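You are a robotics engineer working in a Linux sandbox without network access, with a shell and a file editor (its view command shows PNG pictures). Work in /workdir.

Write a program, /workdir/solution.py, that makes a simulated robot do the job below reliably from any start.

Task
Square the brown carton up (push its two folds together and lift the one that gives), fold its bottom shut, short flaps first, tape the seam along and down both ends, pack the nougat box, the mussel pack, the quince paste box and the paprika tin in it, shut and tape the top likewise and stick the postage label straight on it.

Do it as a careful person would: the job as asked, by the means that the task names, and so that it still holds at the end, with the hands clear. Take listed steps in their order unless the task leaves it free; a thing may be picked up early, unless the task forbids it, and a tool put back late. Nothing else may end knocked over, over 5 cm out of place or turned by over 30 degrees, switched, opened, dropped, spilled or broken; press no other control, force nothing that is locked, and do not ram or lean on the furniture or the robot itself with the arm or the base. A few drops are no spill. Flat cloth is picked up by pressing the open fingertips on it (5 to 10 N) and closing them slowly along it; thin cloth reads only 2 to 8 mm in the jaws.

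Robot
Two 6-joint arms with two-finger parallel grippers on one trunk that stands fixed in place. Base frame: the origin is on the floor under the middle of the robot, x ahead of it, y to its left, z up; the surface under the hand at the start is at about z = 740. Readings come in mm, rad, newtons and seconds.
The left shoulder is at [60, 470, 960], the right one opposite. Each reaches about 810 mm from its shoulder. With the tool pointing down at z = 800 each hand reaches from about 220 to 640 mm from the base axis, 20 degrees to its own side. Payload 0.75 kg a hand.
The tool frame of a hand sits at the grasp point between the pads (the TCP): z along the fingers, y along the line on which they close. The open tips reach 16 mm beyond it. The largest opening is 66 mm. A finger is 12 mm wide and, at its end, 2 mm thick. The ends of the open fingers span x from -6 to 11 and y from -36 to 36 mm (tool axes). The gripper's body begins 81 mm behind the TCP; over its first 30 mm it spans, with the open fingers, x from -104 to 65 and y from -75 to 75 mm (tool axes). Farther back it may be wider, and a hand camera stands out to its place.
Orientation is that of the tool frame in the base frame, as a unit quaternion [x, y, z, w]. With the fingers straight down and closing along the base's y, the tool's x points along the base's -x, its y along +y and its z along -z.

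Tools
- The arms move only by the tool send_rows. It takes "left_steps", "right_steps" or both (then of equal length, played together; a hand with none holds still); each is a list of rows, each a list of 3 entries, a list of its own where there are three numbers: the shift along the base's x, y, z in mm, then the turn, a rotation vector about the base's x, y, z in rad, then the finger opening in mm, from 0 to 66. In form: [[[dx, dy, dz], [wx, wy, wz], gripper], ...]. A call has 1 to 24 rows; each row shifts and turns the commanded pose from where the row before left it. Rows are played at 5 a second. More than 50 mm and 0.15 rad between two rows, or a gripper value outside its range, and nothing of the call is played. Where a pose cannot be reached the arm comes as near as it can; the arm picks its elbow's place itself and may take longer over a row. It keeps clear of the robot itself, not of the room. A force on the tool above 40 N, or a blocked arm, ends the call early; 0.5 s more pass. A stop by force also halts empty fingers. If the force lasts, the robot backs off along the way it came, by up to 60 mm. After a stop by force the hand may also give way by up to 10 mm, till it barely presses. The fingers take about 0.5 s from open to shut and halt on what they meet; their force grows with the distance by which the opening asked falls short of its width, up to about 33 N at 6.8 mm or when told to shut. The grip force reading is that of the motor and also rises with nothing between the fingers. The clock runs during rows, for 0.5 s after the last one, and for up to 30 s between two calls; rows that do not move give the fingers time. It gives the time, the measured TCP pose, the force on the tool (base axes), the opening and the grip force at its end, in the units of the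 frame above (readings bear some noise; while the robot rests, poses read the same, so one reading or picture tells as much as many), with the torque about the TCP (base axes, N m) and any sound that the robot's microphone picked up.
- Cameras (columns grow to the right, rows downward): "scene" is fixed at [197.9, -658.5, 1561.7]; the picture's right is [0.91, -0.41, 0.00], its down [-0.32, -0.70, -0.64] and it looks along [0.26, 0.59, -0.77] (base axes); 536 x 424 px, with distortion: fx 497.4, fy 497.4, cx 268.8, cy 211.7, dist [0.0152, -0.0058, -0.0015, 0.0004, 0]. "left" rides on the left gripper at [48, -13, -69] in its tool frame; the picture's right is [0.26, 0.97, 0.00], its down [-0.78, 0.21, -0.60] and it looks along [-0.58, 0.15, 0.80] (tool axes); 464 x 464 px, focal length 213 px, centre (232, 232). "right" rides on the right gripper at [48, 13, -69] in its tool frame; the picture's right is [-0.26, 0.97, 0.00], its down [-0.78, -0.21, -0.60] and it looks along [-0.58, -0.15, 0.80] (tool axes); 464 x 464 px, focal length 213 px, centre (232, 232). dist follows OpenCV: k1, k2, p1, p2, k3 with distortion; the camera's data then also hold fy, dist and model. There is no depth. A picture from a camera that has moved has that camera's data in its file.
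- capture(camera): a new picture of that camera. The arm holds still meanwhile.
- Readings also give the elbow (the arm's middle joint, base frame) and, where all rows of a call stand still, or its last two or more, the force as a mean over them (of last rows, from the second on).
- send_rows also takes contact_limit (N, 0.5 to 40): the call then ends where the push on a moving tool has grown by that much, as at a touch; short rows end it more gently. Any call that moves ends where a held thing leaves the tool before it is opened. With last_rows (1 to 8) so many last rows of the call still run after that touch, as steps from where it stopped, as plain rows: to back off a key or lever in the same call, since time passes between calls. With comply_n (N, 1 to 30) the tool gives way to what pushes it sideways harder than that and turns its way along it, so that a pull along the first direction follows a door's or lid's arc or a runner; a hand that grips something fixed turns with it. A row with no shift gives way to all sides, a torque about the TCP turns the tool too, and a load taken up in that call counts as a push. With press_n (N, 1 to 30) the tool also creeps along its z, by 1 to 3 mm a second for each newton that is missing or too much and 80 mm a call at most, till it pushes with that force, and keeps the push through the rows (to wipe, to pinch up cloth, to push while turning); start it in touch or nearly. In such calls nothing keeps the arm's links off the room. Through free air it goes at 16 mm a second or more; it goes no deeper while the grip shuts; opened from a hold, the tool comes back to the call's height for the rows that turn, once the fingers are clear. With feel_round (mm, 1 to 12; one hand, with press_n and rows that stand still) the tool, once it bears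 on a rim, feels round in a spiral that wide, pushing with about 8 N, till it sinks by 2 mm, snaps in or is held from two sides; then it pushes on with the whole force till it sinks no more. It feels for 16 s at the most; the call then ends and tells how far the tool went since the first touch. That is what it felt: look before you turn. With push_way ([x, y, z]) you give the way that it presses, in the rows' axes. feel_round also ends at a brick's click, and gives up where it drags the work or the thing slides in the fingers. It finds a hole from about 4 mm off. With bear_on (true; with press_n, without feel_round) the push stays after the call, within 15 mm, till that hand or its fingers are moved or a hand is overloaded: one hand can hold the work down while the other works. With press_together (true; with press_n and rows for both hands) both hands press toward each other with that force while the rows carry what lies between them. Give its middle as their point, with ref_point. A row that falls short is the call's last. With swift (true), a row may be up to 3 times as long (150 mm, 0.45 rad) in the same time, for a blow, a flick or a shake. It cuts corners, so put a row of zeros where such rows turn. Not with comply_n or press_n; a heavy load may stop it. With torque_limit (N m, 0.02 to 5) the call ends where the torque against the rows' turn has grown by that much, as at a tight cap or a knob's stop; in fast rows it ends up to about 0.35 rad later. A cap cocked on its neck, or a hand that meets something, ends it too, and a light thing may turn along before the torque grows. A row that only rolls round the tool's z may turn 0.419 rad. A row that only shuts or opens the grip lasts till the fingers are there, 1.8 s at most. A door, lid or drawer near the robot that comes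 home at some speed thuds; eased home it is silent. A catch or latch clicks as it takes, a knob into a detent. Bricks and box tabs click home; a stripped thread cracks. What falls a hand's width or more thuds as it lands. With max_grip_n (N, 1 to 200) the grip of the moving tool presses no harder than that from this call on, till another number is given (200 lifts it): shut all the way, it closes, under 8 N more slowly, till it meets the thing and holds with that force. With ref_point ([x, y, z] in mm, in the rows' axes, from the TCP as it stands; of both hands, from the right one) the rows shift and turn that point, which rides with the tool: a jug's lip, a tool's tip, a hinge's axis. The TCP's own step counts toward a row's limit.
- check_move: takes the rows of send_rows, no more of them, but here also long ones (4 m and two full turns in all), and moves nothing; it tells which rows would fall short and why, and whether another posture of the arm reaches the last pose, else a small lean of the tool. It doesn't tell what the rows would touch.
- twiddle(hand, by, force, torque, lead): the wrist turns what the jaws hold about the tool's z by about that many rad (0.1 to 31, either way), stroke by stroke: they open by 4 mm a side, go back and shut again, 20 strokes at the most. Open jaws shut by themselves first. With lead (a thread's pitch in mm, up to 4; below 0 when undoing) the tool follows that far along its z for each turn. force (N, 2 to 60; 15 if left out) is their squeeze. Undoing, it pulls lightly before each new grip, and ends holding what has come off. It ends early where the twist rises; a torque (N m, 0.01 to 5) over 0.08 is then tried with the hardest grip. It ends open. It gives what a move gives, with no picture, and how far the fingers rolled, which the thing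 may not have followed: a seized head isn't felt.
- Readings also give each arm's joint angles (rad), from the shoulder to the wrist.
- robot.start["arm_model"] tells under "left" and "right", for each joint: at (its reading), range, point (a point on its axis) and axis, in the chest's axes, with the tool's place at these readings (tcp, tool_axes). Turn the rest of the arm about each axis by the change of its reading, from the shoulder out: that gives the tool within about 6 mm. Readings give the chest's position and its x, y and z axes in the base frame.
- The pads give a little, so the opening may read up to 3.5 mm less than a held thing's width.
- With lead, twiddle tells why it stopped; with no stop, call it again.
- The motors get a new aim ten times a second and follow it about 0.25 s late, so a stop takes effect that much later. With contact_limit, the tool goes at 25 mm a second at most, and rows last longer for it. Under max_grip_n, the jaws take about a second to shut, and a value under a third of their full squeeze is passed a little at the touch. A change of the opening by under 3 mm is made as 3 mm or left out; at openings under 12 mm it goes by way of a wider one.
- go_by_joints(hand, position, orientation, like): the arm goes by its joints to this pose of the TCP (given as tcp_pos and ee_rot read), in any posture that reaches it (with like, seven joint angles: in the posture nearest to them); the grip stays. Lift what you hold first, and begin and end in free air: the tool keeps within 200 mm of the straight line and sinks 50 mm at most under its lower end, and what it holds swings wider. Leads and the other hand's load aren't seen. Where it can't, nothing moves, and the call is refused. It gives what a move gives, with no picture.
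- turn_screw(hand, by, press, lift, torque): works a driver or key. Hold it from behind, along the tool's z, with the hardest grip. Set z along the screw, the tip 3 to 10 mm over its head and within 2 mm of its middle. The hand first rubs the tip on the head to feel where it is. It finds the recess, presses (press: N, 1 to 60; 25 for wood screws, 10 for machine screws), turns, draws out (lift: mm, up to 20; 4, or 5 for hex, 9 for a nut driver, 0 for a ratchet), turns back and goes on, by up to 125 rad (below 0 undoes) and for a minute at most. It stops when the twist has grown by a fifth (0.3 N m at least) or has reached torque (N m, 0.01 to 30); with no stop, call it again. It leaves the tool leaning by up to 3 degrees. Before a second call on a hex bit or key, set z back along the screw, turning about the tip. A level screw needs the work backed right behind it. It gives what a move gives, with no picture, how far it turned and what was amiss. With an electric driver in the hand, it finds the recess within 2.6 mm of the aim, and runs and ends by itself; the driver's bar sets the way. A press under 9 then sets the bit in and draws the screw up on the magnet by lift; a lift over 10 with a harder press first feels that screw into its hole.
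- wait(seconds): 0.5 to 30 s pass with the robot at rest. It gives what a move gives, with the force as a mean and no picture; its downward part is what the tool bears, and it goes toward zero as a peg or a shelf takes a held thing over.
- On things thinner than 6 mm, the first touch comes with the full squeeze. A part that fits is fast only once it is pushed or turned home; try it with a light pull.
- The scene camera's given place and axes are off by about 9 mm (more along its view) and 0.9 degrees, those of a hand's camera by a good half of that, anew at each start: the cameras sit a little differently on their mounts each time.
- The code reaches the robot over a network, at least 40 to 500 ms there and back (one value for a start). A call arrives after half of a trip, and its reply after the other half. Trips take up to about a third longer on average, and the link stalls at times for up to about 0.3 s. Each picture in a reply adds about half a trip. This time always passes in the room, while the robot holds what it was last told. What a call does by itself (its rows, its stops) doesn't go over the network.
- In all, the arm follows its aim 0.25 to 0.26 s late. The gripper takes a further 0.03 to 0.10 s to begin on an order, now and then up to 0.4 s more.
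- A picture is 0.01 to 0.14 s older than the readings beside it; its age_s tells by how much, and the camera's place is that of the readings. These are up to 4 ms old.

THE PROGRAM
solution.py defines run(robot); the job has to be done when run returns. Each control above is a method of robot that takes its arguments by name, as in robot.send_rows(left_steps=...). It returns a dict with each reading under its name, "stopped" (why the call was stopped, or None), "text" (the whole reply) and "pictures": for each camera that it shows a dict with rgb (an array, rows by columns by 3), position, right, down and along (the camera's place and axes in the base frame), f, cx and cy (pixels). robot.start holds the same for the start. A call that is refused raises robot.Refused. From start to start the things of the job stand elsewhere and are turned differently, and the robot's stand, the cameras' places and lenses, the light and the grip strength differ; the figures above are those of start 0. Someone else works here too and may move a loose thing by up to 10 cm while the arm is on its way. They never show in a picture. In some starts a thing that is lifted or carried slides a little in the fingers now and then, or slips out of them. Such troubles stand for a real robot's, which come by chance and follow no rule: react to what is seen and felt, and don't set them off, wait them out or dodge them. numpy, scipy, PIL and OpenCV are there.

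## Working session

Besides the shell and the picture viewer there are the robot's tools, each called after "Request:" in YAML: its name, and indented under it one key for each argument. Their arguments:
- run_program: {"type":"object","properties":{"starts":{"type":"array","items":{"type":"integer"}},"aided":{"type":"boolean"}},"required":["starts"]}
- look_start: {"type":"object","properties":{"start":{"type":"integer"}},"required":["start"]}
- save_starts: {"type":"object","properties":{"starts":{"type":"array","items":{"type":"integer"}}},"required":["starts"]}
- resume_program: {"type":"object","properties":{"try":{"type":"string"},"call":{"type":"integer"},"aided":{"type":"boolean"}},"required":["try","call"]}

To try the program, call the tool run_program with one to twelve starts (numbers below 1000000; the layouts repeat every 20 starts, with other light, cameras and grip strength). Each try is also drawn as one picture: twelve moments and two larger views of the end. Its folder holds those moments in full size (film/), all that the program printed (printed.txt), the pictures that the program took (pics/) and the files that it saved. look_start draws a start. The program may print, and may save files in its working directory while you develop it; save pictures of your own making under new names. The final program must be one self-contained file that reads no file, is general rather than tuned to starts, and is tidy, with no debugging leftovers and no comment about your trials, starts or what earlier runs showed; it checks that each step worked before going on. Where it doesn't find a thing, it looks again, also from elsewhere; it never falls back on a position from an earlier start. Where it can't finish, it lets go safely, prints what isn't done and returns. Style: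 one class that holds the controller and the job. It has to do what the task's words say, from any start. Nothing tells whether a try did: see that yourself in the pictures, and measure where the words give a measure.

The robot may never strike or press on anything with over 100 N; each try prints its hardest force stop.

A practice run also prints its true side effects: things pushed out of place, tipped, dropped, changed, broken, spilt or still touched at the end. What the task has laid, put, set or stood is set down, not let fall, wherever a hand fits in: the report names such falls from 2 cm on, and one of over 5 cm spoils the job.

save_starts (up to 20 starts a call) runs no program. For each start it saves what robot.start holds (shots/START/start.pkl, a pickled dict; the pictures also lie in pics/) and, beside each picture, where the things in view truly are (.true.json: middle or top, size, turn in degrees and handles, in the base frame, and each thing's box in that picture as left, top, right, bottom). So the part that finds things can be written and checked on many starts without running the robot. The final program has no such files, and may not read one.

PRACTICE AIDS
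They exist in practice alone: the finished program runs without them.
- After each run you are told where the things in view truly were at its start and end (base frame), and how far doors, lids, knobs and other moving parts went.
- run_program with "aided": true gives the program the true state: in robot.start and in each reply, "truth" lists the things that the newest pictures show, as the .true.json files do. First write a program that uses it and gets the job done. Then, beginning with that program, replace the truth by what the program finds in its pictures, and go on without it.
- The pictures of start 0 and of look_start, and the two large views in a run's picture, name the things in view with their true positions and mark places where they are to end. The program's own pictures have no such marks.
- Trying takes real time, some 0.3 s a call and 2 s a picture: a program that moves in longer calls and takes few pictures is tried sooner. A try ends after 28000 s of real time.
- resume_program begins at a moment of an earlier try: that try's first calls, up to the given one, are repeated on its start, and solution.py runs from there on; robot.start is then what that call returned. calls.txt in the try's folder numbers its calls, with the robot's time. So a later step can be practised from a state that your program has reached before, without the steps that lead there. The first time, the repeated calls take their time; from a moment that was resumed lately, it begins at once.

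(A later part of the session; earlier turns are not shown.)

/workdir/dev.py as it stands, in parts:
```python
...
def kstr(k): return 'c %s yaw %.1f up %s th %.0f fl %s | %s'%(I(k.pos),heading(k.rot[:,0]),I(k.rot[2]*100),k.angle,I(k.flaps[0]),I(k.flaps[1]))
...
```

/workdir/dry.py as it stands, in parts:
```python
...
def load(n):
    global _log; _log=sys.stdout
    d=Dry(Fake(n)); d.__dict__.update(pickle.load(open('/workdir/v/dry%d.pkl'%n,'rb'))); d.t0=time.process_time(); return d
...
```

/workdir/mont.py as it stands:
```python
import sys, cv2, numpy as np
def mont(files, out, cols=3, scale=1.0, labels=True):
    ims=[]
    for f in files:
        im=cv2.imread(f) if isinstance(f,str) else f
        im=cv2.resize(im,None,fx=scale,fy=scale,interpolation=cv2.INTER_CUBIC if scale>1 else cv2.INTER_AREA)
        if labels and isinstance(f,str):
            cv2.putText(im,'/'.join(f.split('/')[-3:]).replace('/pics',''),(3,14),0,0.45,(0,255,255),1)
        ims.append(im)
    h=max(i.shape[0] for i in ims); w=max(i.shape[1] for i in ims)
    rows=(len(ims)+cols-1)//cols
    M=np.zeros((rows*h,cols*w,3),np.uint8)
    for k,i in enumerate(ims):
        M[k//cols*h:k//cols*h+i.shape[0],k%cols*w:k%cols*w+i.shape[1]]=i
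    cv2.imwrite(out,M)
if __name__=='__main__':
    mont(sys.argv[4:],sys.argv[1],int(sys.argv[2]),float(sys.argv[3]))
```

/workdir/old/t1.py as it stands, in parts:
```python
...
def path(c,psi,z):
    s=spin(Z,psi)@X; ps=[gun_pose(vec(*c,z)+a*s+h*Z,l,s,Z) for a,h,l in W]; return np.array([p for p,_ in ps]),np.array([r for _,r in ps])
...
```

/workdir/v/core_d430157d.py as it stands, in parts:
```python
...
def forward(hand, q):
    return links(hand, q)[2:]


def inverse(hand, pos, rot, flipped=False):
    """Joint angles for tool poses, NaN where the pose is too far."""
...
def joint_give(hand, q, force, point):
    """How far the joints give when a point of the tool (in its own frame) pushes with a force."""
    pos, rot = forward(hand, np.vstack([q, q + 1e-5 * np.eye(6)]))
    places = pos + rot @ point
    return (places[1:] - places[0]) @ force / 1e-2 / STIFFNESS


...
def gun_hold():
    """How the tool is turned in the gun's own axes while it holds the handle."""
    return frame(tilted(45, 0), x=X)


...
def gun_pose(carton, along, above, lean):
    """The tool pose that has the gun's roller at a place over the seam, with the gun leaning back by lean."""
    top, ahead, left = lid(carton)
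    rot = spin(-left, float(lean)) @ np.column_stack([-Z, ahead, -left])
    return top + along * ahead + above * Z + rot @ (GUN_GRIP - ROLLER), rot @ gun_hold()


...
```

```bash
cd /workdir; for r in 092_start2 092_start3 091_start9; do echo == $r; grep -n "lay_tape\|meet_wall\|! heard\|tape cover" runs/$r/log.txt | cut -c1-130 | head -44; done
```

```text
== 092_start2
107:    [209] lay_tape:1964 r 525 -219 1038 e -0 -1 -13 F 3 -0 0 gap 21.8 
108:    [212] meet_wall:1955 r 512 -212 1050 e 1 -2 -1 F 16 3 -2 gap 21.8 
109:    [213] meet_wall:1955 r 510 -212 1049 e 2 -4 -2 F 16 4 -3 gap 21.8 
110:    [214] meet_wall:1955 r 507 -211 1049 e 2 -5 -1 F 18 3 -2 gap 21.8 
111:    [215] meet_wall:1955 r 504 -210 1049 e 3 -6 -1 F 18 3 -3 gap 21.8 
112:    [216] meet_wall:1955 r 502 -210 1049 e 5 -8 -2 F 18 2 -2 gap 22.0 
113:    [217] meet_wall:1955 r 499 -208 1049 e 5 -8 -2 F 19 2 -2 gap 22.0 
114:    [218] meet_wall:1955 r 496 -207 1049 e 5 -8 -2 F 19 1 -3 gap 22.2 
115:    [219] meet_wall:1955 r 493 -204 1049 e 6 -8 -2 F 18 2 -3 gap 22.5 
116:    [220] meet_wall:1955 r 490 -203 1049 e 7 -9 -2 F 18 2 -4 gap 22.8 
117:    [221] meet_wall:1957 r 487 -202 1049 e 7 -9 -2 F 19 1 -3 gap 23.0 
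118:    [222] lay_tape:1967 r 476 -192 1130 e 0 -2 -1 F 12 5 5 gap 21.8 rip, rip
119:    [223] lay_tape:1968 r 472 -192 1126 e -3 -2 8 F 7 3 11 gap 21.8 
120:    [224] lay_tape:1969 r 386 -144 1125 e 0 -4 7 F 7 4 13 gap 21.8 rip
121:    [225] lay_tape:1971 l 321 -128 926 e -1 1 -1 F -8 11 5 gap 0.0 
122:    [226] lay_tape:1972 l 355 -66 926 e 1 1 -0 F 3 -3 4 gap 0.0 
123:    [227] lay_tape:1973 l 355 -66 925 e 1 1 -1 F 10 -11 25 gap 0.0 
124:    [228] lay_tape:1974 r 159 -15 1046 e -0 -1 -7 F 3 -11 0 gap 22.5 rip, rip, rip, rip
125:    [229] lay_tape:1975 r 155 -13 1053 e -1 -1 -7 F 3 -6 -5 gap 22.0 
126:    [230] lay_tape:1976 r 133 -1 1020 e -0 -2 -9 F -2 -1 1 gap 21.8 
127:    [231] meet_wall:1955 r 139 -5 1018 e -1 -2 -12 F -4 13 -7 gap 21.8 
128:    [232] meet_wall:1955 r 141 -6 1018 e -2 -1 -11 F -6 14 -5 gap 21.8 
129:    [233] meet_wall:1955 r 142 -8 1020 e -5 -1 -10 F -6 14 -6 gap 21.8 
130:    [234] meet_wall:1955 r 145 -9 1020 e -6 0 -9 F -7 15 -5 gap 21.8 
131:  [235] ! heard snap, rip
132:    [235] meet_wall:1955 r 146 -10 1021 e -8 1 -8 F -9 16 -4 gap 22.0 snap, rip
133:    [236] meet_wall:1957 r 150 -12 1020 e -8 1 -9 F -8 15 -5 gap 22.2 
134:    [237] lay_tape:1979 r 151 -12 980 e -6 1 -7 F -5 3 1 gap 22.2 rip
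135:    [238] lay_tape:1980 r 199 -39 1031 e -13 5 -3 F -10 16 0 gap 22.5 
136:    [239] lay_tape:1979 r 157 -15 980 e -5 -0 -8 F 1 -7 -2 gap 22.5 
137:    [240] lay_tape:1980 r 201 -40 1032 e -15 6 -2 F -11 16 2 gap 22.8 
138:    [241] lay_tape:1979 r 157 -17 980 e -8 0 -8 F 0 -8 -2 gap 23.0 
139:    [242] lay_tape:1980 r 202 -41 1033 e -17 7 -1 F -12 14 1 gap 23.0 
140:    [243] lay_tape:1982 r 167 -21 1027 e -2 -2 -9 F 2 -11 -6 gap 22.2 
141:    [244] lay_tape:1983 l 355 -64 926 e 2 3 -1 F -10 10 4 gap 0.0 
142:    [245] lay_tape:1984 l 367 -40 985 e 0 1 -2 F -2 1 -7 gap 0.0 
143:  [246] ! heard snap
144:    [246] lay_tape:1985 r 156 -18 1134 e -3 1 -12 F -0 3 -11 gap 22.2 snap
151:   tape cover [1.   1.   0.79 0.75]
316:  [513] ! heard thud
== 092_start3
175:    [319] lay_tape:1964 r 558 -236 1033 e -1 -2 -16 F 14 4 -1 gap 21.8 
176:    [323] meet_wall:1955 r 546 -227 1047 e 1 0 -2 F 18 4 -1 gap 21.8 
177:    [324] meet_wall:1955 r 544 -227 1047 e 3 -2 -2 F 18 4 -1 gap 21.8 
178:    [325] meet_wall:1955 r 542 -227 1046 e 5 -4 -2 F 19 3 -2 gap 21.8 
179:    [326] meet_wall:1955 r 540 -227 1046 e 6 -5 -2 F 20 2 -1 gap 21.8 
180:    [327] meet_wall:1955 r 536 -227 1046 e 6 -7 -2 F 20 2 -1 gap 21.8 
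181:    [328] meet_wall:1955 r 533 -226 1046 e 7 -8 -2 F 19 2 -2 gap 22.1 
182:    [329] meet_wall:1955 r 531 -225 1046 e 8 -9 -2 F 21 2 -2 gap 22.1 
183:    [330] meet_wall:1955 r 527 -223 1046 e 8 -9 -3 F 20 2 -2 gap 22.4 
184:    [331] meet_wall:1955 r 523 -222 1046 e 7 -9 -3 F 20 1 -2 gap 22.4 
185:    [332] meet_wall:1957 r 520 -220 1045 e 7 -9 -3 F 20 1 -1 gap 23.1 
186:    [333] lay_tape:1967 r 509 -210 1123 e 1 -1 -5 F 15 5 4 gap 21.8 rip
187:    [334] lay_tape:1968 r 506 -209 1120 e -1 -1 4 F 12 3 12 gap 21.8 rip
188:    [335] lay_tape:1969 r 416 -165 1118 e -0 -3 3 F 10 5 11 gap 21.8 rip
189:    [336] lay_tape:1971 l 347 -154 921 e -2 0 -3 F -7 9 5 gap 0.0 
190:    [337] lay_tape:1972 l 378 -89 922 e 0 2 -2 F 2 -3 5 gap 0.0 
191:    [338] lay_tape:1973 l 378 -88 921 e 0 2 -3 F 4 -6 25 gap 0.0 
192:    [339] lay_tape:1974 r 185 -46 1042 e -0 -1 -8 F 4 -10 -1 gap 22.4 rip, rip, rip, rip
193:    [340] lay_tape:1975 r 181 -45 1050 e -1 -2 -7 F 2 0 -9 gap 22.1 
194:    [341] lay_tape:1976 r 158 -33 1018 e -1 -1 -9 F -2 1 1 gap 21.8 
195:    [342] meet_wall:1955 r 164 -36 1017 e -2 -1 -10 F -4 12 -5 gap 21.8 
196:    [343] meet_wall:1955 r 167 -38 1016 e -2 -1 -11 F -4 13 -5 gap 21.8 
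197:    [344] meet_wall:1955 r 170 -39 1017 e -3 -1 -10 F -5 14 -6 gap 21.8 
198:    [345] meet_wall:1955 r 171 -40 1019 e -5 0 -8 F -8 14 -4 gap 21.8 
199:    [346] meet_wall:1955 r 173 -41 1019 e -7 1 -8 F -8 15 -5 gap 21.8 rip
200:    [347] meet_wall:1957 r 177 -42 1019 e -7 2 -8 F -6 15 -4 gap 22.1 
201:    [348] lay_tape:1979 r 178 -44 979 e -5 0 -6 F -5 6 3 gap 22.1 rip
202:    [349] lay_tape:1980 r 226 -68 1028 e -13 5 -4 F -10 9 -2 gap 22.4 
203:    [350] lay_tape:1979 r 181 -45 976 e -6 1 -9 F -1 -9 -3 gap 22.4 
204:    [351] lay_tape:1980 r 229 -68 1029 e -14 6 -3 F -11 7 -3 gap 22.4 
205:    [352] lay_tape:1979 r 186 -47 978 e -5 1 -7 F 0 -8 -3 gap 23.1 
206:    [353] lay_tape:1980 r 233 -69 1032 e -14 7 -0 F -10 6 -4 gap 23.1 
207:    [354] lay_tape:1982 r 193 -51 1025 e -1 -1 -8 F 2 -11 -6 gap 23.1 
208:    [355] lay_tape:1983 l 377 -87 922 e -0 3 -3 F -8 8 5 gap 0.0 
209:    [356] lay_tape:1984 l 389 -65 983 e -0 -0 -1 F -2 1 -6 gap 0.0 
210:  [357] ! heard snap
211:    [357] lay_tape:1985 r 184 -49 1131 e -1 0 -12 F 2 1 -12 gap 23.1 snap
218:   tape cover [1. 1. 1. 0.]
== 091_start9
141:    [259] lay_tape:1943 r 488 -192 1035 e 0 -2 -12 F 9 2 -0 gap 22.0
142:    [262] meet_wall:1934 r 472 -189 1045 e -0 0 -2 F 16 5 -2 gap 22.0
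143:    [263] meet_wall:1934 r 469 -188 1045 e 1 0 -1 F 18 5 -2 gap 22.0
144:    [264] meet_wall:1934 r 467 -189 1046 e 3 -1 -1 F 19 5 -2 gap 22.0
145:    [265] meet_wall:1934 r 463 -189 1046 e 3 -1 -0 F 18 4 -3 gap 22.0
146:    [266] meet_wall:1934 r 459 -189 1046 e 3 -2 -0 F 18 4 -2 gap 22.0
147:    [267] meet_wall:1934 r 456 -189 1046 e 4 -2 -0 F 18 5 -1 gap 22.4
148:    [268] meet_wall:1934 r 452 -189 1046 e 4 -2 -0 F 19 5 -2 gap 22.4
149:    [269] meet_wall:1934 r 448 -188 1045 e 4 -2 -1 F 17 4 -1 gap 23.2
150:    [270] meet_wall:1934 r 445 -189 1045 e 5 -3 -1 F 19 5 -1 gap 23.2
151:    [271] meet_wall:1936 r 442 -189 1046 e 5 -4 -1 F 21 4 -2 gap 23.2
152:    [272] lay_tape:1946 r 432 -185 1118 e 1 1 -9 F 15 5 2 gap 22.0
153:    [273] lay_tape:1947 r 428 -183 1117 e -3 2 3 F 12 5 10 gap 22.0
154:    [274] lay_tape:1948 r 328 -178 1117 e -1 -1 3 F 8 4 12 gap 22.0
155:    [275] lay_tape:1949 l 282 -174 921 e -1 1 -1 F -2 8 6 gap 0.0
156:    [276] lay_tape:1950 l 294 -105 921 e 1 1 -1 F 2 -2 5 gap 0.0
157:    [277] lay_tape:1951 l 294 -105 921 e 1 1 -1 F 4 -6 17 gap 0.0
158:    [278] lay_tape:1952 r 72 -157 1040 e 1 -2 -8 F 7 -7 -2 gap 23.2
159:    [279] lay_tape:1953 r 67 -155 1049 e 1 -2 -6 F 3 1 -9 gap 22.0
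160:    [280] lay_tape:1954 r 41 -154 1018 e 1 -2 -7 F -1 -0 2 gap 22.0
161:    [281] meet_wall:1934 r 48 -154 1017 e -0 -2 -8 F -9 8 -6 gap 22.0
162:    [282] meet_wall:1934 r 52 -154 1017 e -0 -1 -8 F -8 8 -6 gap 22.0
163:    [283] meet_wall:1934 r 55 -155 1017 e -2 -2 -8 F -11 8 -4 gap 22.0
164:    [284] meet_wall:1934 r 58 -154 1018 e -3 -1 -7 F -11 8 -4 gap 22.0
165:    [285] meet_wall:1934 r 61 -154 1017 e -3 -1 -8 F -11 8 -5 gap 22.4
166:    [286] meet_wall:1934 r 66 -155 1018 e -3 -1 -7 F -12 9 -5 gap 23.2
167:    [287] meet_wall:1934 r 69 -156 1018 e -3 -1 -7 F -12 7 -3 gap 23.2
168:    [288] meet_wall:1936 r 71 -155 1019 e -5 -1 -6 F -13 7 -4 gap 23.2
169:    [289] lay_tape:1957 r 72 -155 979 e -3 -0 -4 F -7 0 4 gap 23.6
170:    [290] lay_tape:1958 r 132 -159 1027 e -6 1 -3 F -9 1 -4 gap 23.2
171:    [291] lay_tape:1957 r 80 -158 977 e 1 -3 -6 F 5 -8 -3 gap 23.2
172:    [292] lay_tape:1958 r 134 -158 1027 e -8 2 -3 F -10 1 -4 gap 23.2
173:    [293] lay_tape:1957 r 84 -158 976 e 0 -3 -7 F 5 -6 -2 gap 23.2
174:    [294] lay_tape:1958 r 137 -159 1027 e -9 2 -3 F -11 2 -4 gap 23.2
175:    [295] lay_tape:1960 r 81 -158 1025 e 0 -2 -7 F 5 -8 -6 gap 22.0
176:    [296] lay_tape:1961 l 296 -103 921 e 2 2 -1 F -5 6 6 gap 0.0
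177:    [297] lay_tape:1962 l 300 -77 979 e 1 1 -3 F 8 -12 -2 gap 0.0
178:  [298] ! heard snap
179:    [298] lay_tape:1963 r 69 -156 1130 e -2 -1 -11 F 2 -0 -10 gap 22.0
186:   tape cover [1.   1.   0.75 0.  ]
```

```bash
cd /workdir; cat src/16_shapes.py | head -45; ls runs/092_start2 | head -30; cat runs/092_start2/printed.txt | tail -20 | cut -c1-400
```

```text
def solid(size, colour, step=9.0):
    """The shape of a box that stands on its origin."""
    b = box((0, 0, size[2] / 2), size)
    xs, ys = (np.linspace(6 - half, half - 6, count) for half, count in zip(b.half, (5, 3)))
    return Record(boxes=[b], edges=box_edges(b, step), spots=spots(colour, xs, ys, size[2]))


def gun_shape():
    """The tape gun on its side, with its origin at the height of its middle."""
    boxes = gun_boxes(np.zeros(3), np.eye(3))
    rim = [ring((35, 9, 27), 54), ring((35, 9, 27), 38)]
    marks = [spots("red", [-140, -110, -80, -50], [-18], 14), spots("red", [15, 55], [-11, 29], 29),
             spots("orange", [-11, 81], [9], 29), spots("orange", [35], [-37, 55], 29)]
    return Record(boxes=[box((35, 9, 0), (76, 76, 52)), boxes["gun handle"]], spots=np.vstack(marks),
                  edges=np.vstack(rim + [box_edges(boxes["gun handle"])]))


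def label_shape(ground="slate"):
    """The label on a ground of some colour; its x points from the free end to the yellow band."""
    band = strokes([(40, -38, 0)], [(40, 38, 0)])
    marks = [spots("white", [-50, -15, 15], [-34, 34], 0), spots("yellow", [48], [-33, 0, 33], 0),
             spots(ground, [0, 65], [-48, 48], 0)]
    return Record(boxes=[], edges=np.vstack([box_edges(box((0, 0, 0), LABEL + (0,)), 6), band]), spots=np.vstack(marks))


def flat_shape():
    """The flat carton; its x points from the fold at the short upper wall to the other fold."""
    long, wide, top = (LENGTH + WIDTH) / 2, HINGE[0] + FLAP, 2 * BOARD
    slots = strokes([(WIDTH - long, s * HINGE[0], top) for s in (-1, 1)], [(WIDTH - long, s * wide, top) for s in (-1, 1)], 4)
    return Record(boxes=[], edges=np.vstack([box_edges(box((0, 0, top), (2 * long, 2 * wide, 0)), 12), slots]),
                  spots=spots("card", np.linspace(-160, 160, 5), [-105, 0, 105], top))


def tray_shape(size, inside=None):
    """A white board or basin on the wooden table, by its upper rim."""
    edges = box_edges(box((0, 0, size[2]), (size[0], size[1], 0)), 14)
    rim = edges[::3]
    outward = np.abs(rim[:, [4, 3, 5]]) * np.sign(rim[:, :3])
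    marks = [np.hstack([rim[:, :3] + outward * by, np.tile(np.ravel(COLOURS[colour]), (len(rim), 1))])
             for colour, by in ((("white", -6), ("wood", 12)) if inside is None else (("white", -5),))]
    if inside:
        marks.append(spots(inside, [-30, 0, 30], [-40, 0, 40], size[2] - 10))
    return Record(boxes=[], edges=edges, spots=np.vstack(marks))

calls.txt
ck_147.70.pkl
ck_191.90.pkl
ck_222.90.pkl
ck_269.80.pkl
ck_290.80.pkl
ck_332.00.pkl
ck_371.90.pkl
ck_532.30.pkl
ck_588.30.pkl
ck_628.70.pkl
ck_650.80.pkl
ck_682.90.pkl
ck_727.90.pkl
ck_754.00.pkl
ck_800.40.pkl
ck_824.60.pkl
ck_851.00.pkl
ck_886.70.pkl
ck_910.80.pkl
film
film.png
fit_0060.pkl
fit_0077.pkl
fit_0085.pkl
fit_0096.pkl
fit_0102.pkl
fit_0114.pkl
fit_0119.pkl
fit_0129.pkl
pack_next: the quince paste box was missed
pack_next: stopped in row 5 (right hand): the held thing left the tool; the commanded pose is now the measured one
Stopped, as the paprika tin is not to be found. Not done: packing it, shutting and taping its top, sticking the label on.
```

```bash
cd /workdir; grep -n "def tape" old/st3.py; awk '/def tape/{c++} c>=1' old/st3.py | tail -45 | cut -c1-200; grep -l snap runs/0[789]*/log.txt; grep -h -B3 -A1 "snap" runs/077*/log.txt runs/08[6-9]*/log.txt runs/090*/log.txt | cut -c1-170 | head -50
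```

```text
81:def tape(d,k,end):
115:def tape(d,k,end,down=56):
    a=creep(1,-down,0); go((a,-30,0)); go((a,-2,0))
    go((E+14,6,0),(E+12,20,2),(E,26,4),(E-10,22,5)); go((E-10,8,5),step=4,push=-6*up)
    go((30,8,15),step=12)
    pl,Rl=d.goal('left'); d.press({'left':0*up},2); d.glide('left',[pl+17*up,pl+17*up+70*v,pl+70*v],step=12); d.press({'left':-15*up},2)
    go((-10,8,28),(-40,8,42),(-E+8,8,58),step=12,push=-5*up)
    go((-E+4,16,58),push=0*s); go((-E-14,18,58),(-E-24,4,58),(-E-22,-14,58)); a=creep(-1,-14,58)
    go((a,-35,58)); go((a,-down,58)); go((a,-down,50)); go((a,-down,43)); go((a,-down,35)); go((-E-35,-50,38)); d.point[h]=TIP
    d.press({'left':0*up},2); d.shift('left',60*up+30*v); d.travel('left',inverse('left',vec(380,150,1050),frame(tilted(20,-60),x=-X)))
    d.shift('right',vec(-10,0,110)); gun_back(d); d.state()
    peek(d,'right',top+E*s-20*up,unit(-s+.5*v-.7*up),170); peek(d,'right',top-E*s-30*up,unit(s+.7*v-.9*up),170)
def p5(d):
    k=d.state(); d.verbose=False
    k=move_by_flap(d,k,(375,-165),160,BOTTOM,sides_of(k,BOTTOM)['right'])
    k=shut(d,k,BOTTOM); d.ck('shut'); take_gun(d); d.ck('gun'); tape(d,k,BOTTOM); d.ck('taped')
def shove(d,k,xy,yaw,F=12):
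    top,s,v,up=top_frame(k,TOP); W=WIDTH/2+BOARD; d.verbose=False; c0=k.pos+10*Z; c1=vec(*xy,c0[2]); dy=wrap(yaw-heading(s),180); S={}
    for h,tilts,gap in (('left',[45,55,65],0),('right',[35,45,55],66)):
        R,t,a,ro=tool_options(tilts,heading(v*SIDE[h])+np.array([0,15,30] if h=='left' else [0])); P=[];RR=[]
        for f,g,z in ((0,30,60),(0,12,0),(0,-3,0),(1,-3,0),(1,20,0),(1,35,60)):
            T=spin(Z,dy*f); n=T@v*-SIDE[h]; Rr=T@R if h=='right' else R; P.append(tip_pose(c0+(c1-c0)*f+(W+g)*n+z*Z,n,Rr,gap)); RR.append(Rr)
        S[h]=b=d.choose(h,np.stack(P,1),np.stack(RR,1),cost=np.abs(t-50)/10,opening=gap,ignore=('carton',)); d.travel(h,b.q[0],grip=gap)
    go=lambda j,n:d.together({h:(b.pos[j],b.rot[j]) for h,b in S.items()},n)
    go(1,4); d.settle(*SIDE); d.verbose=True; go(2,3); d.press({'left':-F*v,'right':F*v}); go(3,10); d.press({h:0*v for h in SIDE}); go(4,2); go(5,3); return st(d,changed(k,pos=c1-10*Z,rot=spin(Z,dy)@
def take_label(d,alpha=75,tilt=65):
    t=d.truth['postage label']; f=d.truth['label feeder']; c=vec(*t['centre']); way=spin(Z,t['yaw']+90)@X; way*=np.sign(way@(vec(*f['centre'])-c)); side=np.cross(Z,way)
    d.world.pop('postage label',0); z=tilted(tilt,heading(way)+alpha); R=frame(z,y=Z)@spin(Z,vec(0,180)); tip=c-(57-13)*way-np.sign(alpha)*(38-15)*side; P=tip-R@TIP
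    b=d.choose('left',np.stack([P-45*z+10*Z,P-35*z*[1,1,0],P,P+10*Z-15*way,P+60*Z-30*way],1),R[:,None],opening=26,least=-5); d.verbose=False
    d.travel('left',b.q[0],grip=26); d.glide('left',b.pos[1]); d.settle('left'); d.verbose=True; d.glide('left',b.pos[2],step=8); d.settle('left')
    def see(): d.state('scene','left','right'); say('   ',d.truth['postage label'])
    peek(d,'right',c-40*way,unit(vec(-.1,1,-.45)),260); see(); d.set_grip('left',0,rows=4); see(); d.glide('left',b.pos[3],step=5); see(); d.glide('left',b.pos[4],step=8); see()
    d.label=Record(pos=(c-b.pos[2])@b.rot[2],rot=b.rot[2].T@np.column_stack([way,side,Z]))
def p6(d):
    k=d.state(); k=shove(d,k,(365,-95),-5); d.ck('shoved'); take_label(d); d.ck('label')
def lay_label(d,k):
    top,s,v,up=top_frame(k,TOP); L=d.label; d.verbose=False; c=top+30*v; Rl=np.column_stack([-s,-v,up]); R=Rl@L.rot.T; P=c-R@L.pos+3*up
    tip=P+R@TIP; away=unit((tip-c)*[1,1,0])
    def see(*cams):
        d.state(*cams); t=d.truth['postage label']; say('    label',I((t['centre']-top)@np.column_stack([s,v,up])),'yaw %.0f'%wrap(t['yaw']-90-heading(s),180),t['tilt'],vec(*t['foot_top_z'])-top[2])
    d.shift('left',80*Z); peek(d,'right',c+30*up,unit(v*1-.3*s-.5*up),270)
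    d.glide('left',P+120*up-16*away,R,step=15); d.settle('left'); see('scene','right'); d.ck('above')
    for z,a in ((85,16),(65,16),(45,10),(25,4),(10,1),(0,0)):
        d.glide('left',P+z*up-a*away,step=6); see('right')
    d.ck('down'); d.set_grip('left',12); see('right','left'); d.glide('left',P+2*up-35*R[:,2]*[1,1,0],step=5); see('right','left'); d.shift('left',60*up+30*v); see('scene','right')
def p7(d):
    k=d.state(); lay_label(d,k); d.ck('laid')
runs/075_start6/log.txt
runs/077_start6/log.txt
runs/083_start0/log.txt
runs/083_start16/log.txt
runs/088_start6/log.txt
runs/090_start6/log.txt
runs/091_start9/log.txt
runs/092_start2/log.txt
runs/092_start3/log.txt
   roller 9 -35 -> -2 -45 -1 F -7 2 2 M [0.1, 0.65, -0.41] gap 22.0 rip
   roller 9 -56 -> -2 -66 -1 F -6 3 3 M [0.13, 0.61, -0.4] gap 22.0 
   roller 9 -56 -> -2 -68 -3 F -6 12 -6 M [0.25, 0.44, -0.14] gap 22.0 
  ! heard snap
   roller 9 -56 -> -3 -68 -3 F -6 12 -6 M [0.13, 0.53, -0.24] gap 22.0 snap
   roller 9 -56 -> -7 -62 0 F -8 3 -6 M [0.15, 0.51, -0.33] gap 22.0 
--
    [236] lay_tape:1949 r 156 -61 1030 e -2 -2 -8 F 3 -10 -6 gap 22.4
    [237] lay_tape:1950 l 354 -87 923 e 1 3 -4 F -8 10 3 gap 0.0
    [238] lay_tape:1951 l 364 -63 986 e 1 2 -2 F -0 -1 -7 gap 0.0
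  [239] ! heard snap
    [239] lay_tape:1952 r 146 -59 1139 e -2 1 -8 F -0 3 -8 gap 22.4
--
    [306] lay_tape:1938 l 315 -169 923 e -4 1 -5 F -7 12 2 gap 0.0
    [307] lay_tape:1939 l 346 -106 928 e -0 1 -0 F 1 -1 4 gap 0.0
    [308] lay_tape:1940 l 347 -105 923 e 0 1 -5 F 0 -0 14 gap 0.0
  [309] ! heard snap
    [309] lay_tape:1941 r 147 -80 1049 e -1 -1 -4 F 5 -9 -0 gap 22.0
--
    [635] lay_tape:1955 r 171 -62 959 e -2 -2 -5 F 2 -10 -4 gap 22.4
    [636] lay_tape:1956 l 366 -74 852 e 3 3 -3 F -2 1 4 gap 0.0
    [637] lay_tape:1957 l 374 -50 912 e 0 1 -3 F 9 -11 -6 gap 0.0
  [638] ! heard snap
    [638] lay_tape:1958 r 161 -60 1066 e -2 0 -8 F 1 1 -10 gap 22.4
```

View /workdir/start0/pics/000_scene.png

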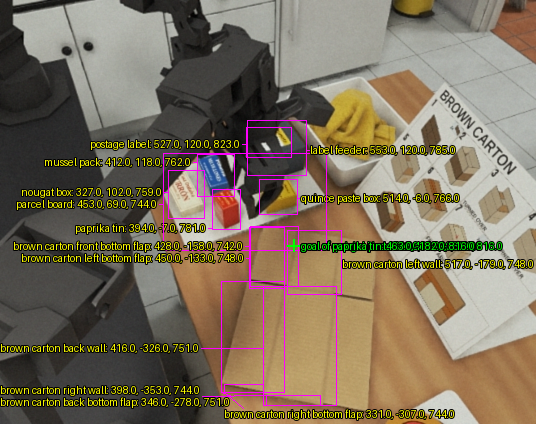

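```bash
cd /workdir; grep -l "\[309\] ! heard snap" runs/*/log.txt; f=$(grep -l "\[309\] ! heard snap" runs/*/log.txt | head -1); grep -A22 "\[303\]" $f | cut -c1-150; grep -B12 -A8 "heard snap" runs/077_start6/log.txt | cut -c1-120 | head -60; ls runs/092_start2/pics | sed -n '1,5p'; grep -n "snap" -r runs/092_start2/calls.txt | head -3
```

```text
runs/088_start6/log.txt
    [303] lay_tape:1935 r 478 -229 1124 e 1 -0 -8 F 14 3 1 gap 21.7
    [304] lay_tape:1936 r 474 -229 1123 e -3 0 5 F 11 2 11 gap 21.7
    [305] lay_tape:1937 r 382 -190 1123 e -1 -3 4 F 8 4 11 gap 21.7
    [306] lay_tape:1938 l 315 -169 923 e -4 1 -5 F -7 12 2 gap 0.0
    [307] lay_tape:1939 l 346 -106 928 e -0 1 -0 F 1 -1 4 gap 0.0
    [308] lay_tape:1940 l 347 -105 923 e 0 1 -5 F 0 -0 14 gap 0.0
  [309] ! heard snap
    [309] lay_tape:1941 r 147 -80 1049 e -1 -1 -4 F 5 -9 -0 gap 22.0
    [310] lay_tape:1942 r 142 -79 1056 e -2 -2 -4 F 1 2 -9 gap 21.7
    [311] lay_tape:1943 r 120 -67 1025 e -1 -1 -6 F -2 1 1 gap 21.7
    [312] meet_wall:1923 r 127 -71 1023 e -1 -1 -8 F -6 11 -5 gap 21.7
    [313] meet_wall:1923 r 128 -72 1024 e -3 -1 -7 F -6 11 -5 gap 21.7
    [314] meet_wall:1923 r 130 -74 1025 e -5 -1 -5 F -8 11 -6 gap 21.7
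    [315] meet_wall:1923 r 132 -74 1026 e -7 1 -5 F -10 12 -4 gap 21.7
    [316] meet_wall:1923 r 135 -75 1026 e -7 1 -5 F -10 12 -3 gap 22.0
    [317] meet_wall:1923 r 137 -77 1028 e -9 1 -3 F -12 12 -3 gap 22.0
    [318] meet_wall:1923 r 141 -78 1027 e -9 2 -4 F -10 12 -3 gap 22.8
    [319] meet_wall:1923 r 144 -79 1026 e -9 2 -5 F -12 12 -4 gap 22.8
    [320] meet_wall:1923 r 148 -81 1026 e -9 2 -5 F -11 12 -2 gap 22.8
    [321] meet_wall:1925 r 149 -82 1026 e -11 2 -5 F -12 11 -3 gap 22.8
    [322] lay_tape:1946 r 151 -82 985 e -8 2 -4 F -8 3 4 gap 23.1
    [323] lay_tape:1947 r 205 -105 1036 e -11 5 0 F -9 4 -4 gap 23.1
    [324] lay_tape:1946 r 158 -85 984 e -6 1 -5 F -1 -7 -3 gap 22.8
   roller -14 -14 -> -16 -24 -6 F -6 11 -6 M [0.06, 0.25, -0.3] gap 21.7 
   roller -10 -14 -> -13 -25 -5 F -5 12 -6 M [0.04, 0.2, -0.36] gap 21.7 
   roller -6 -14 -> -8 -25 -5 F -4 12 -7 M [0.04, 0.23, -0.36] gap 21.7 
   roller -2 -14 -> -6 -25 -4 F -6 10 -6 M [0.05, 0.28, -0.33] gap 21.7 
   roller 2 -14 -> -5 -25 -4 F -7 11 -4 M [0.06, 0.42, -0.32] gap 21.7 
  ! heard rip
   roller 6 -14 -> -4 -25 -2 F -9 10 -4 M [0.05, 0.62, -0.42] gap 22.0 rip
   roller 9 -14 -> -3 -24 -2 F -9 12 -3 M [0.11, 0.68, -0.37] gap 22.0 
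  ! heard rip
   roller 9 -35 -> -2 -45 -1 F -7 2 2 M [0.1, 0.65, -0.41] gap 22.0 rip
   roller 9 -56 -> -2 -66 -1 F -6 3 3 M [0.13, 0.61, -0.4] gap 22.0 
   roller 9 -56 -> -2 -68 -3 F -6 12 -6 M [0.25, 0.44, -0.14] gap 22.0 
  ! heard snap
   roller 9 -56 -> -3 -68 -3 F -6 12 -6 M [0.13, 0.53, -0.24] gap 22.0 snap
   roller 9 -56 -> -7 -62 0 F -8 3 -6 M [0.15, 0.51, -0.33] gap 22.0 
   roller -35 -50 -> -39 -57 -4 F 3 -9 -5 M [0.22, 0.43, 0.2] gap 22.0 
gun yaw 2.0
[255]  r 410 -494 767 e 3 1 2 F -7 1 10 gap 22.0
[256]  r 410 -494 768 e 3 1 3 F 2 -0 0 gap 59.8
[257]  r 387 -494 877 e 0 1 -1 F -1 -1 -6 gap 59.8
     th 92.5 c 372 -158 861 u [-0.93  0.37  0.  ] a [-0. -0. -1.] 90 . 90 90 | . . 0 .
000_left.json
000_left.png
000_right.json
000_right.png
000_scene.json
```

```bash
cd /workdir; export OMP_NUM_THREADS=1 OPENBLAS_NUM_THREADS=1; cat fl.py | head -20; cat > /tmp/a.py <<'E'
import sys; sys.path.insert(0,'/workdir')
from fl import *
d=pickle.load(open('/workdir/runs/092_start2/ck_532.30.pkl','rb')); k=d['carton']; print(kstr(k))
com=(vec(20,-5,0)-GUN_GRIP)@gun_hold(); rl=(ROLLER-GUN_GRIP)@gun_hold()
for m in [(HALF_LONG+30,-56,0),(30,9,15),(-HALF_LONG,9,58),(-HALF_LONG-22,-14,58),(-HALF_LONG-35,-50,38)]:
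    p,R=gun_pose(k,*m)
    for fl_ in (0,1):
        q=inverse('right',p,R,fl_)
        if (q>LOW).all() and (q<HIGH).all():
            dq=joint_give('right',q,Z,com); p2,R2=forward('right',q+dq)
            top,ahead,left=lid(k)
            out=[]
            for F in (Z,ahead):
                p3,R3=forward('right',q+joint_give('right',q,F,rl)); e=p3+R3@rl-p-R@rl; out.append(vec(e@ahead,e[2]))
            print(m,I(p),q.round(2),'per N tcp',(p2-p).round(2),'roller',(p2+R2@rl-p-R@rl).round(2),out)
E
python3 /tmp/a.py
```

```text
exec(open('/workdir/fv.py').read().split("if __name__")[0])
def cases():
    out=[]
    for f in sorted(glob.glob('/workdir/runs/*/fit_*.pkl')):
        d=pickle.load(open(f,'rb')); t=d['true']
        if t is None or abs(t.rot[2,1])<.9 or t.res>6 or not d['f'].get('reach',1): continue
        if not t.seen[upper_end(t)].any(): continue
        d['views']=[fat(v,d['white']) for v in d['views']]
        fit=refine(carton_shape(t),vec(*t.pos[:2],0,0),d['views'],first=1)
        k=changed(turned(t,spin(Z,fit.place[3])),pos=fit.place[:3]+t.pos*Z)
        yield f.split('/')[-2].replace('_start',':')+':'+f[-8:-4],k,d['views'],fit.edge
def total(k,views,level=1,bias=.15):
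    sh=carton_shape(k); e=sh.edges.copy(); e[:,:2]+=k.pos[:2]; B=list(carton_boxes(k).values()); s=0
    for v in views:
        m=e[~hidden(e[:,:3],v.pos,B)]; vo,kn=edge_votes(v,m[:,:3],m[:,3:],level); s+=(vo-bias*kn).sum()
    return s
def own(k,end,index,views,angles,level=1,bias=.15):
    edges=np.array([flap_edges(k,end,index,a) for a in angles]); others=[b for n,b in carton_boxes(k).items() if n!=f"carton flap {end}{index}"]; T=np.zeros(len(angles))
    for v in views:
        vo,kn=edge_votes(v,edges[...,:3],edges[...,3:],level); T+=((vo-bias*kn)*~hidden(edges[...,:3],v.pos,others)).sum(-1)
c 372 -146 863 yaw -30.3 up 0 -100 0 th 90 fl 90 90 90 90 | 0 0 0 0
(138.7, -56, 0) 524 -224 1051 [ 0.31  0.19  1.55  0.66  0.88 -1.03] per N tcp [0.22 0.11 1.56] roller [0.89 0.44 1.46] [array([0.21, 1.42]), array([3.18, 0.22])]
(138.7, -56, 0) 524 -224 1051 [ 0.31  0.19  1.55 -2.48 -0.88  2.11] per N tcp [0.22 0.11 1.56] roller [0.89 0.44 1.46] [array([0.21, 1.42]), array([3.18, 0.22])]
(30, 9, 15) 386 -144 1118 [ 0.78 -0.15  1.75  0.    0.71 -0.37] per N tcp [0.15 0.09 1.58] roller [0.9  0.59 1.58] [array([0.4 , 1.56]), array([2.74, 0.4 ])]
(-108.7, 9, 58) 156 -9 1052 [ 1.77  0.24  1.71 -1.26  1.31  0.72] per N tcp [0.16 0.05 1.22] roller [0.53 0.22 1.46] [array([0.7 , 1.77]), array([1.94, 0.7 ])]
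(-108.7, 9, 58) 156 -9 1052 [ 1.77  0.24  1.71  1.89 -1.31 -2.42] per N tcp [0.16 0.05 1.22] roller [0.53 0.22 1.46] [array([0.7 , 1.77]), array([1.94, 0.7 ])]
(-130.7, -14, 58) 137 2 1029 [ 1.8   0.31  1.68 -1.25  1.33  0.78] per N tcp [0.16 0.08 1.22] roller [0.51 0.25 1.45] [array([0.67, 1.75]), array([1.97, 0.67])]
(-130.7, -14, 58) 137 2 1029 [ 1.8   0.31  1.68  1.89 -1.33 -2.36] per N tcp [0.16 0.08 1.22] roller [0.51 0.25 1.45] [array([0.67, 1.75]), array([1.97, 0.67])]
(-143.7, -50, 38) 172 -18 1036 [ 1.66  0.12  1.81 -1.08  1.05  0.83] per N tcp [0.18 0.15 1.21] roller [0.61 0.44 1.3 ] [array([0.54, 1.39]), array([2.63, 0.55])]
(-143.7, -50, 38) 172 -18 1036 [ 1.66  0.12  1.81  2.06 -1.05 -2.31] per N tcp [0.18 0.15 1.21] roller [0.61 0.44 1.3 ] [array([0.54, 1.39]), array([2.63, 0.55])]
```

```bash
cd /workdir; sed -n 1,30p src/12_vision.py; grep -n "def tones" -A8 src/*.py; grep -n "capture" runs/092_start3/calls.txt | tail -8; ls runs/092_start3/pics/*.png | awk -F/ '{print $4}' | tr '\n' ' ' | tail -c 700
```

```text
def project(view, points):
    local = (points - view.pos) @ view.rot
    return view.centre + view.focal * local[..., :2] / np.maximum(local[..., 2:], 1e-3)


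def sights(view, pixels):
    """The directions in which pixels look, in the camera's own axes."""
    return unit(np.insert((pixels - view.centre) / view.focal, 2, 1.0, axis=-1))


def sample(image, pixels):
    """An image's values at any array of pixel places; zero outside it."""
    flat = np.clip(pixels, -5, 5000).astype(np.float32).reshape(-1, 2)
    rows = np.resize(flat, (len(flat) // 1000 + 1, 1000, 2))
    values = cv2.remap(image, rows, None, cv2.INTER_LINEAR)
    return values.reshape((-1,) + image.shape[2:])[:len(flat)].reshape(pixels.shape[:-1] + image.shape[2:])


def plane(xs, ys, z):
    """Points of a level plane, with x along the rows and y along the columns."""
    return np.stack(np.meshgrid(xs, ys, [z], indexing="ij"), -1)[:, :, 0].astype(float)


def open_sight(view, centres, radii):
    """1 where the picture is clear of some balls, else 0."""
    height, width = view.rgb.shape[:2]
    ways = sights(view, plane(np.arange(1.5, width, 4), np.arange(1.5, height, 4), 0)[..., :2]) @ view.rot.T
    to = centres - view.pos
    outside = norm(to) > radii + 5
src/12_vision.py:103:def tones(rgb):
src/12_vision.py-104-    """Brightness, red against green and green against blue, all as logarithms."""
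src/12_vision.py-105-    r, g, b = np.moveaxis(np.log(rgb.astype(np.float32) + 10), -1, 0)
src/12_vision.py-106-    return np.stack([(r + 2 * g + b) / 4, r - g, g - b], -1)
src/12_vision.py-107-
src/12_vision.py-108-
src/12_vision.py-109-def colour_cast(views):
src/12_vision.py-110-    """The tones of white in some pictures of one camera, and the gain that gives the table's wood its usual depth."""
src/12_vision.py-111-    tone = np.concatenate([tones(view.rgb)[view.clear > 0][::7] for view in views])
368:368 694.0 s capture
370:370 698.7 s capture
371:371 698.9 s capture
373:373 703.2 s capture
376:376 711.0 s capture
378:378 712.8 s capture
380:380 715.7 s capture
381:381 715.9 s capture
 194_scene.png 201_left.png 202_right.png 203_scene.png 218_left.png 220_right.png 221_scene.png 225_left.png 226_right.png 227_scene.png 235_left.png 237_right.png 238_scene.png 243_left.png 244_right.png 245_scene.png 255_left.png 257_right.png 258_scene.png 262_left.png 263_right.png 264_scene.png 271_left.png 273_right.png 274_scene.png 278_left.png 279_right.png 280_scene.png 291_left.png 293_right.png 294_scene.png 299_left.png 300_right.png 301_scene.png 314_left.png 317_right.png 318_scene.png 324_left.png 325_right.png 326_scene.png 334_right.png 335_scene.png 337_right.png 400_left.png 402_right.png 403_scene.png 405_right.png 408_right.png 410_left.png 412_right.png 413_scene.png 
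```

```bash
cd /workdir; python3 mont.py v/a.png 2 1.5 runs/092_start3/pics/405_right.png runs/092_start3/pics/408_right.png; python3 - <<'E'
import sys; sys.path.insert(0,'/workdir')
E
```

```text
(no output)
```

View /workdir/v/a.png

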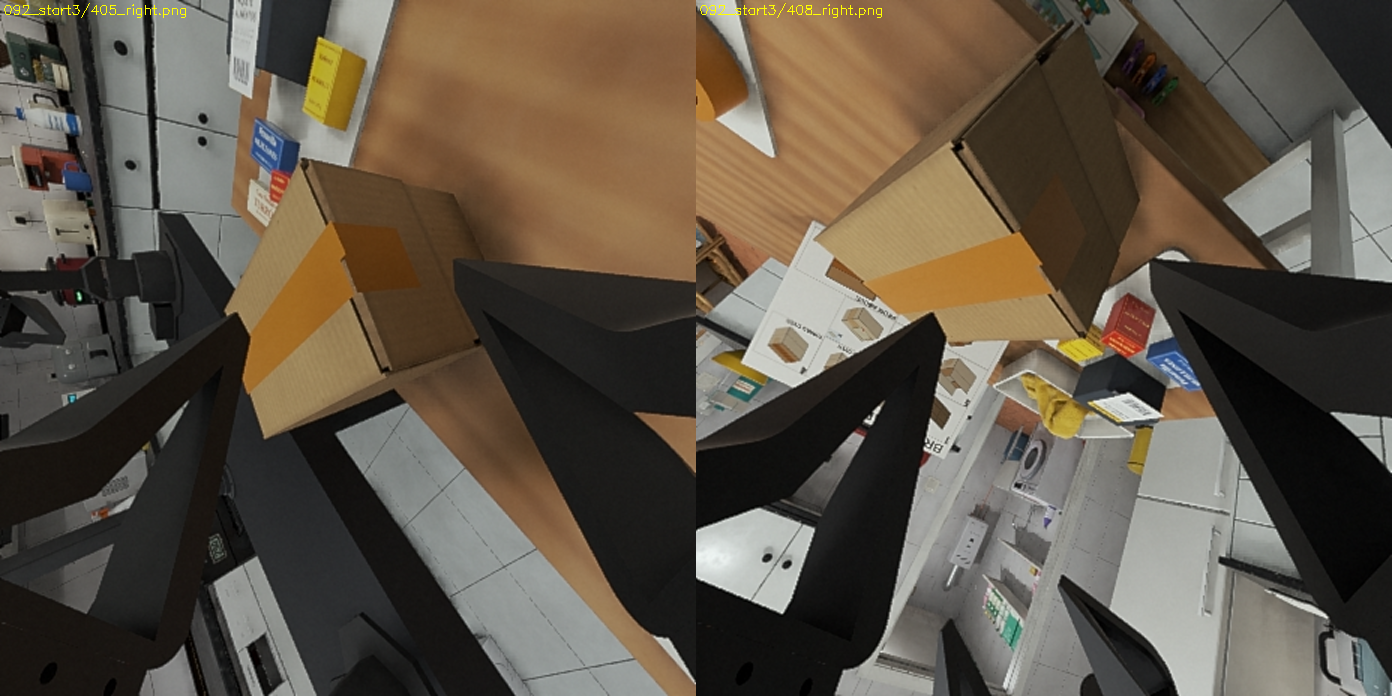

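```bash
cd /workdir; python3 - <<'E'
import numpy as np
from PIL import Image
def t(f,pts):
    a=np.array(Image.open(f).convert('RGB')).astype(float)
    for n,(x,y) in pts.items():
        p=a[y-2:y+3,x-2:x+3].reshape(-1,3); m=p.mean(0); l=np.log(p+10)
        print(n,m.round(),'rg %.2f gb %.2f rb %.2f'%tuple(np.mean(v) for v in (l[:,0]-l[:,1],l[:,1]-l[:,2],l[:,0]-l[:,2])),'sd rb %.3f'%(l[:,0]-l[:,2]).std())
t('runs/092_start3/pics/408_right.png',{'tape':(235,152),'tape2':(240,135),'card':(205,100),'card2':(272,165),'toptape':(190,178),'topcard':(170,140)})
t('runs/092_start3/pics/405_right.png',{'tape':(250,172),'card':(240,128),'card2':(280,215),'toptape':(200,195),'topcard':(200,160)})
E
```

```text
tape [65. 45. 27.] rg 0.30 gb 0.41 rb 0.71 sd rb 0.013
tape2 [64. 45. 26.] rg 0.30 gb 0.43 rb 0.73 sd rb 0.023
card [57. 45. 30.] rg 0.19 gb 0.32 rb 0.51 sd rb 0.017
card2 [52. 41. 26.] rg 0.20 gb 0.34 rb 0.54 sd rb 0.018
toptape [179. 121.  46.] rg 0.37 gb 0.85 rb 1.21 sd rb 0.017
topcard [172. 147. 100.] rg 0.15 gb 0.35 rb 0.50 sd rb 0.005
tape [91. 53. 16.] rg 0.47 gb 0.87 rb 1.34 sd rb 0.029
card [91. 67. 42.] rg 0.26 gb 0.40 rb 0.66 sd rb 0.013
card2 [75. 53. 31.] rg 0.29 gb 0.42 rb 0.71 sd rb 0.020
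toptape [158. 104.  33.] rg 0.39 gb 0.96 rb 1.35 sd rb 0.021
topcard [154. 131.  88.] rg 0.15 gb 0.36 rb 0.51 sd rb 0.006
```

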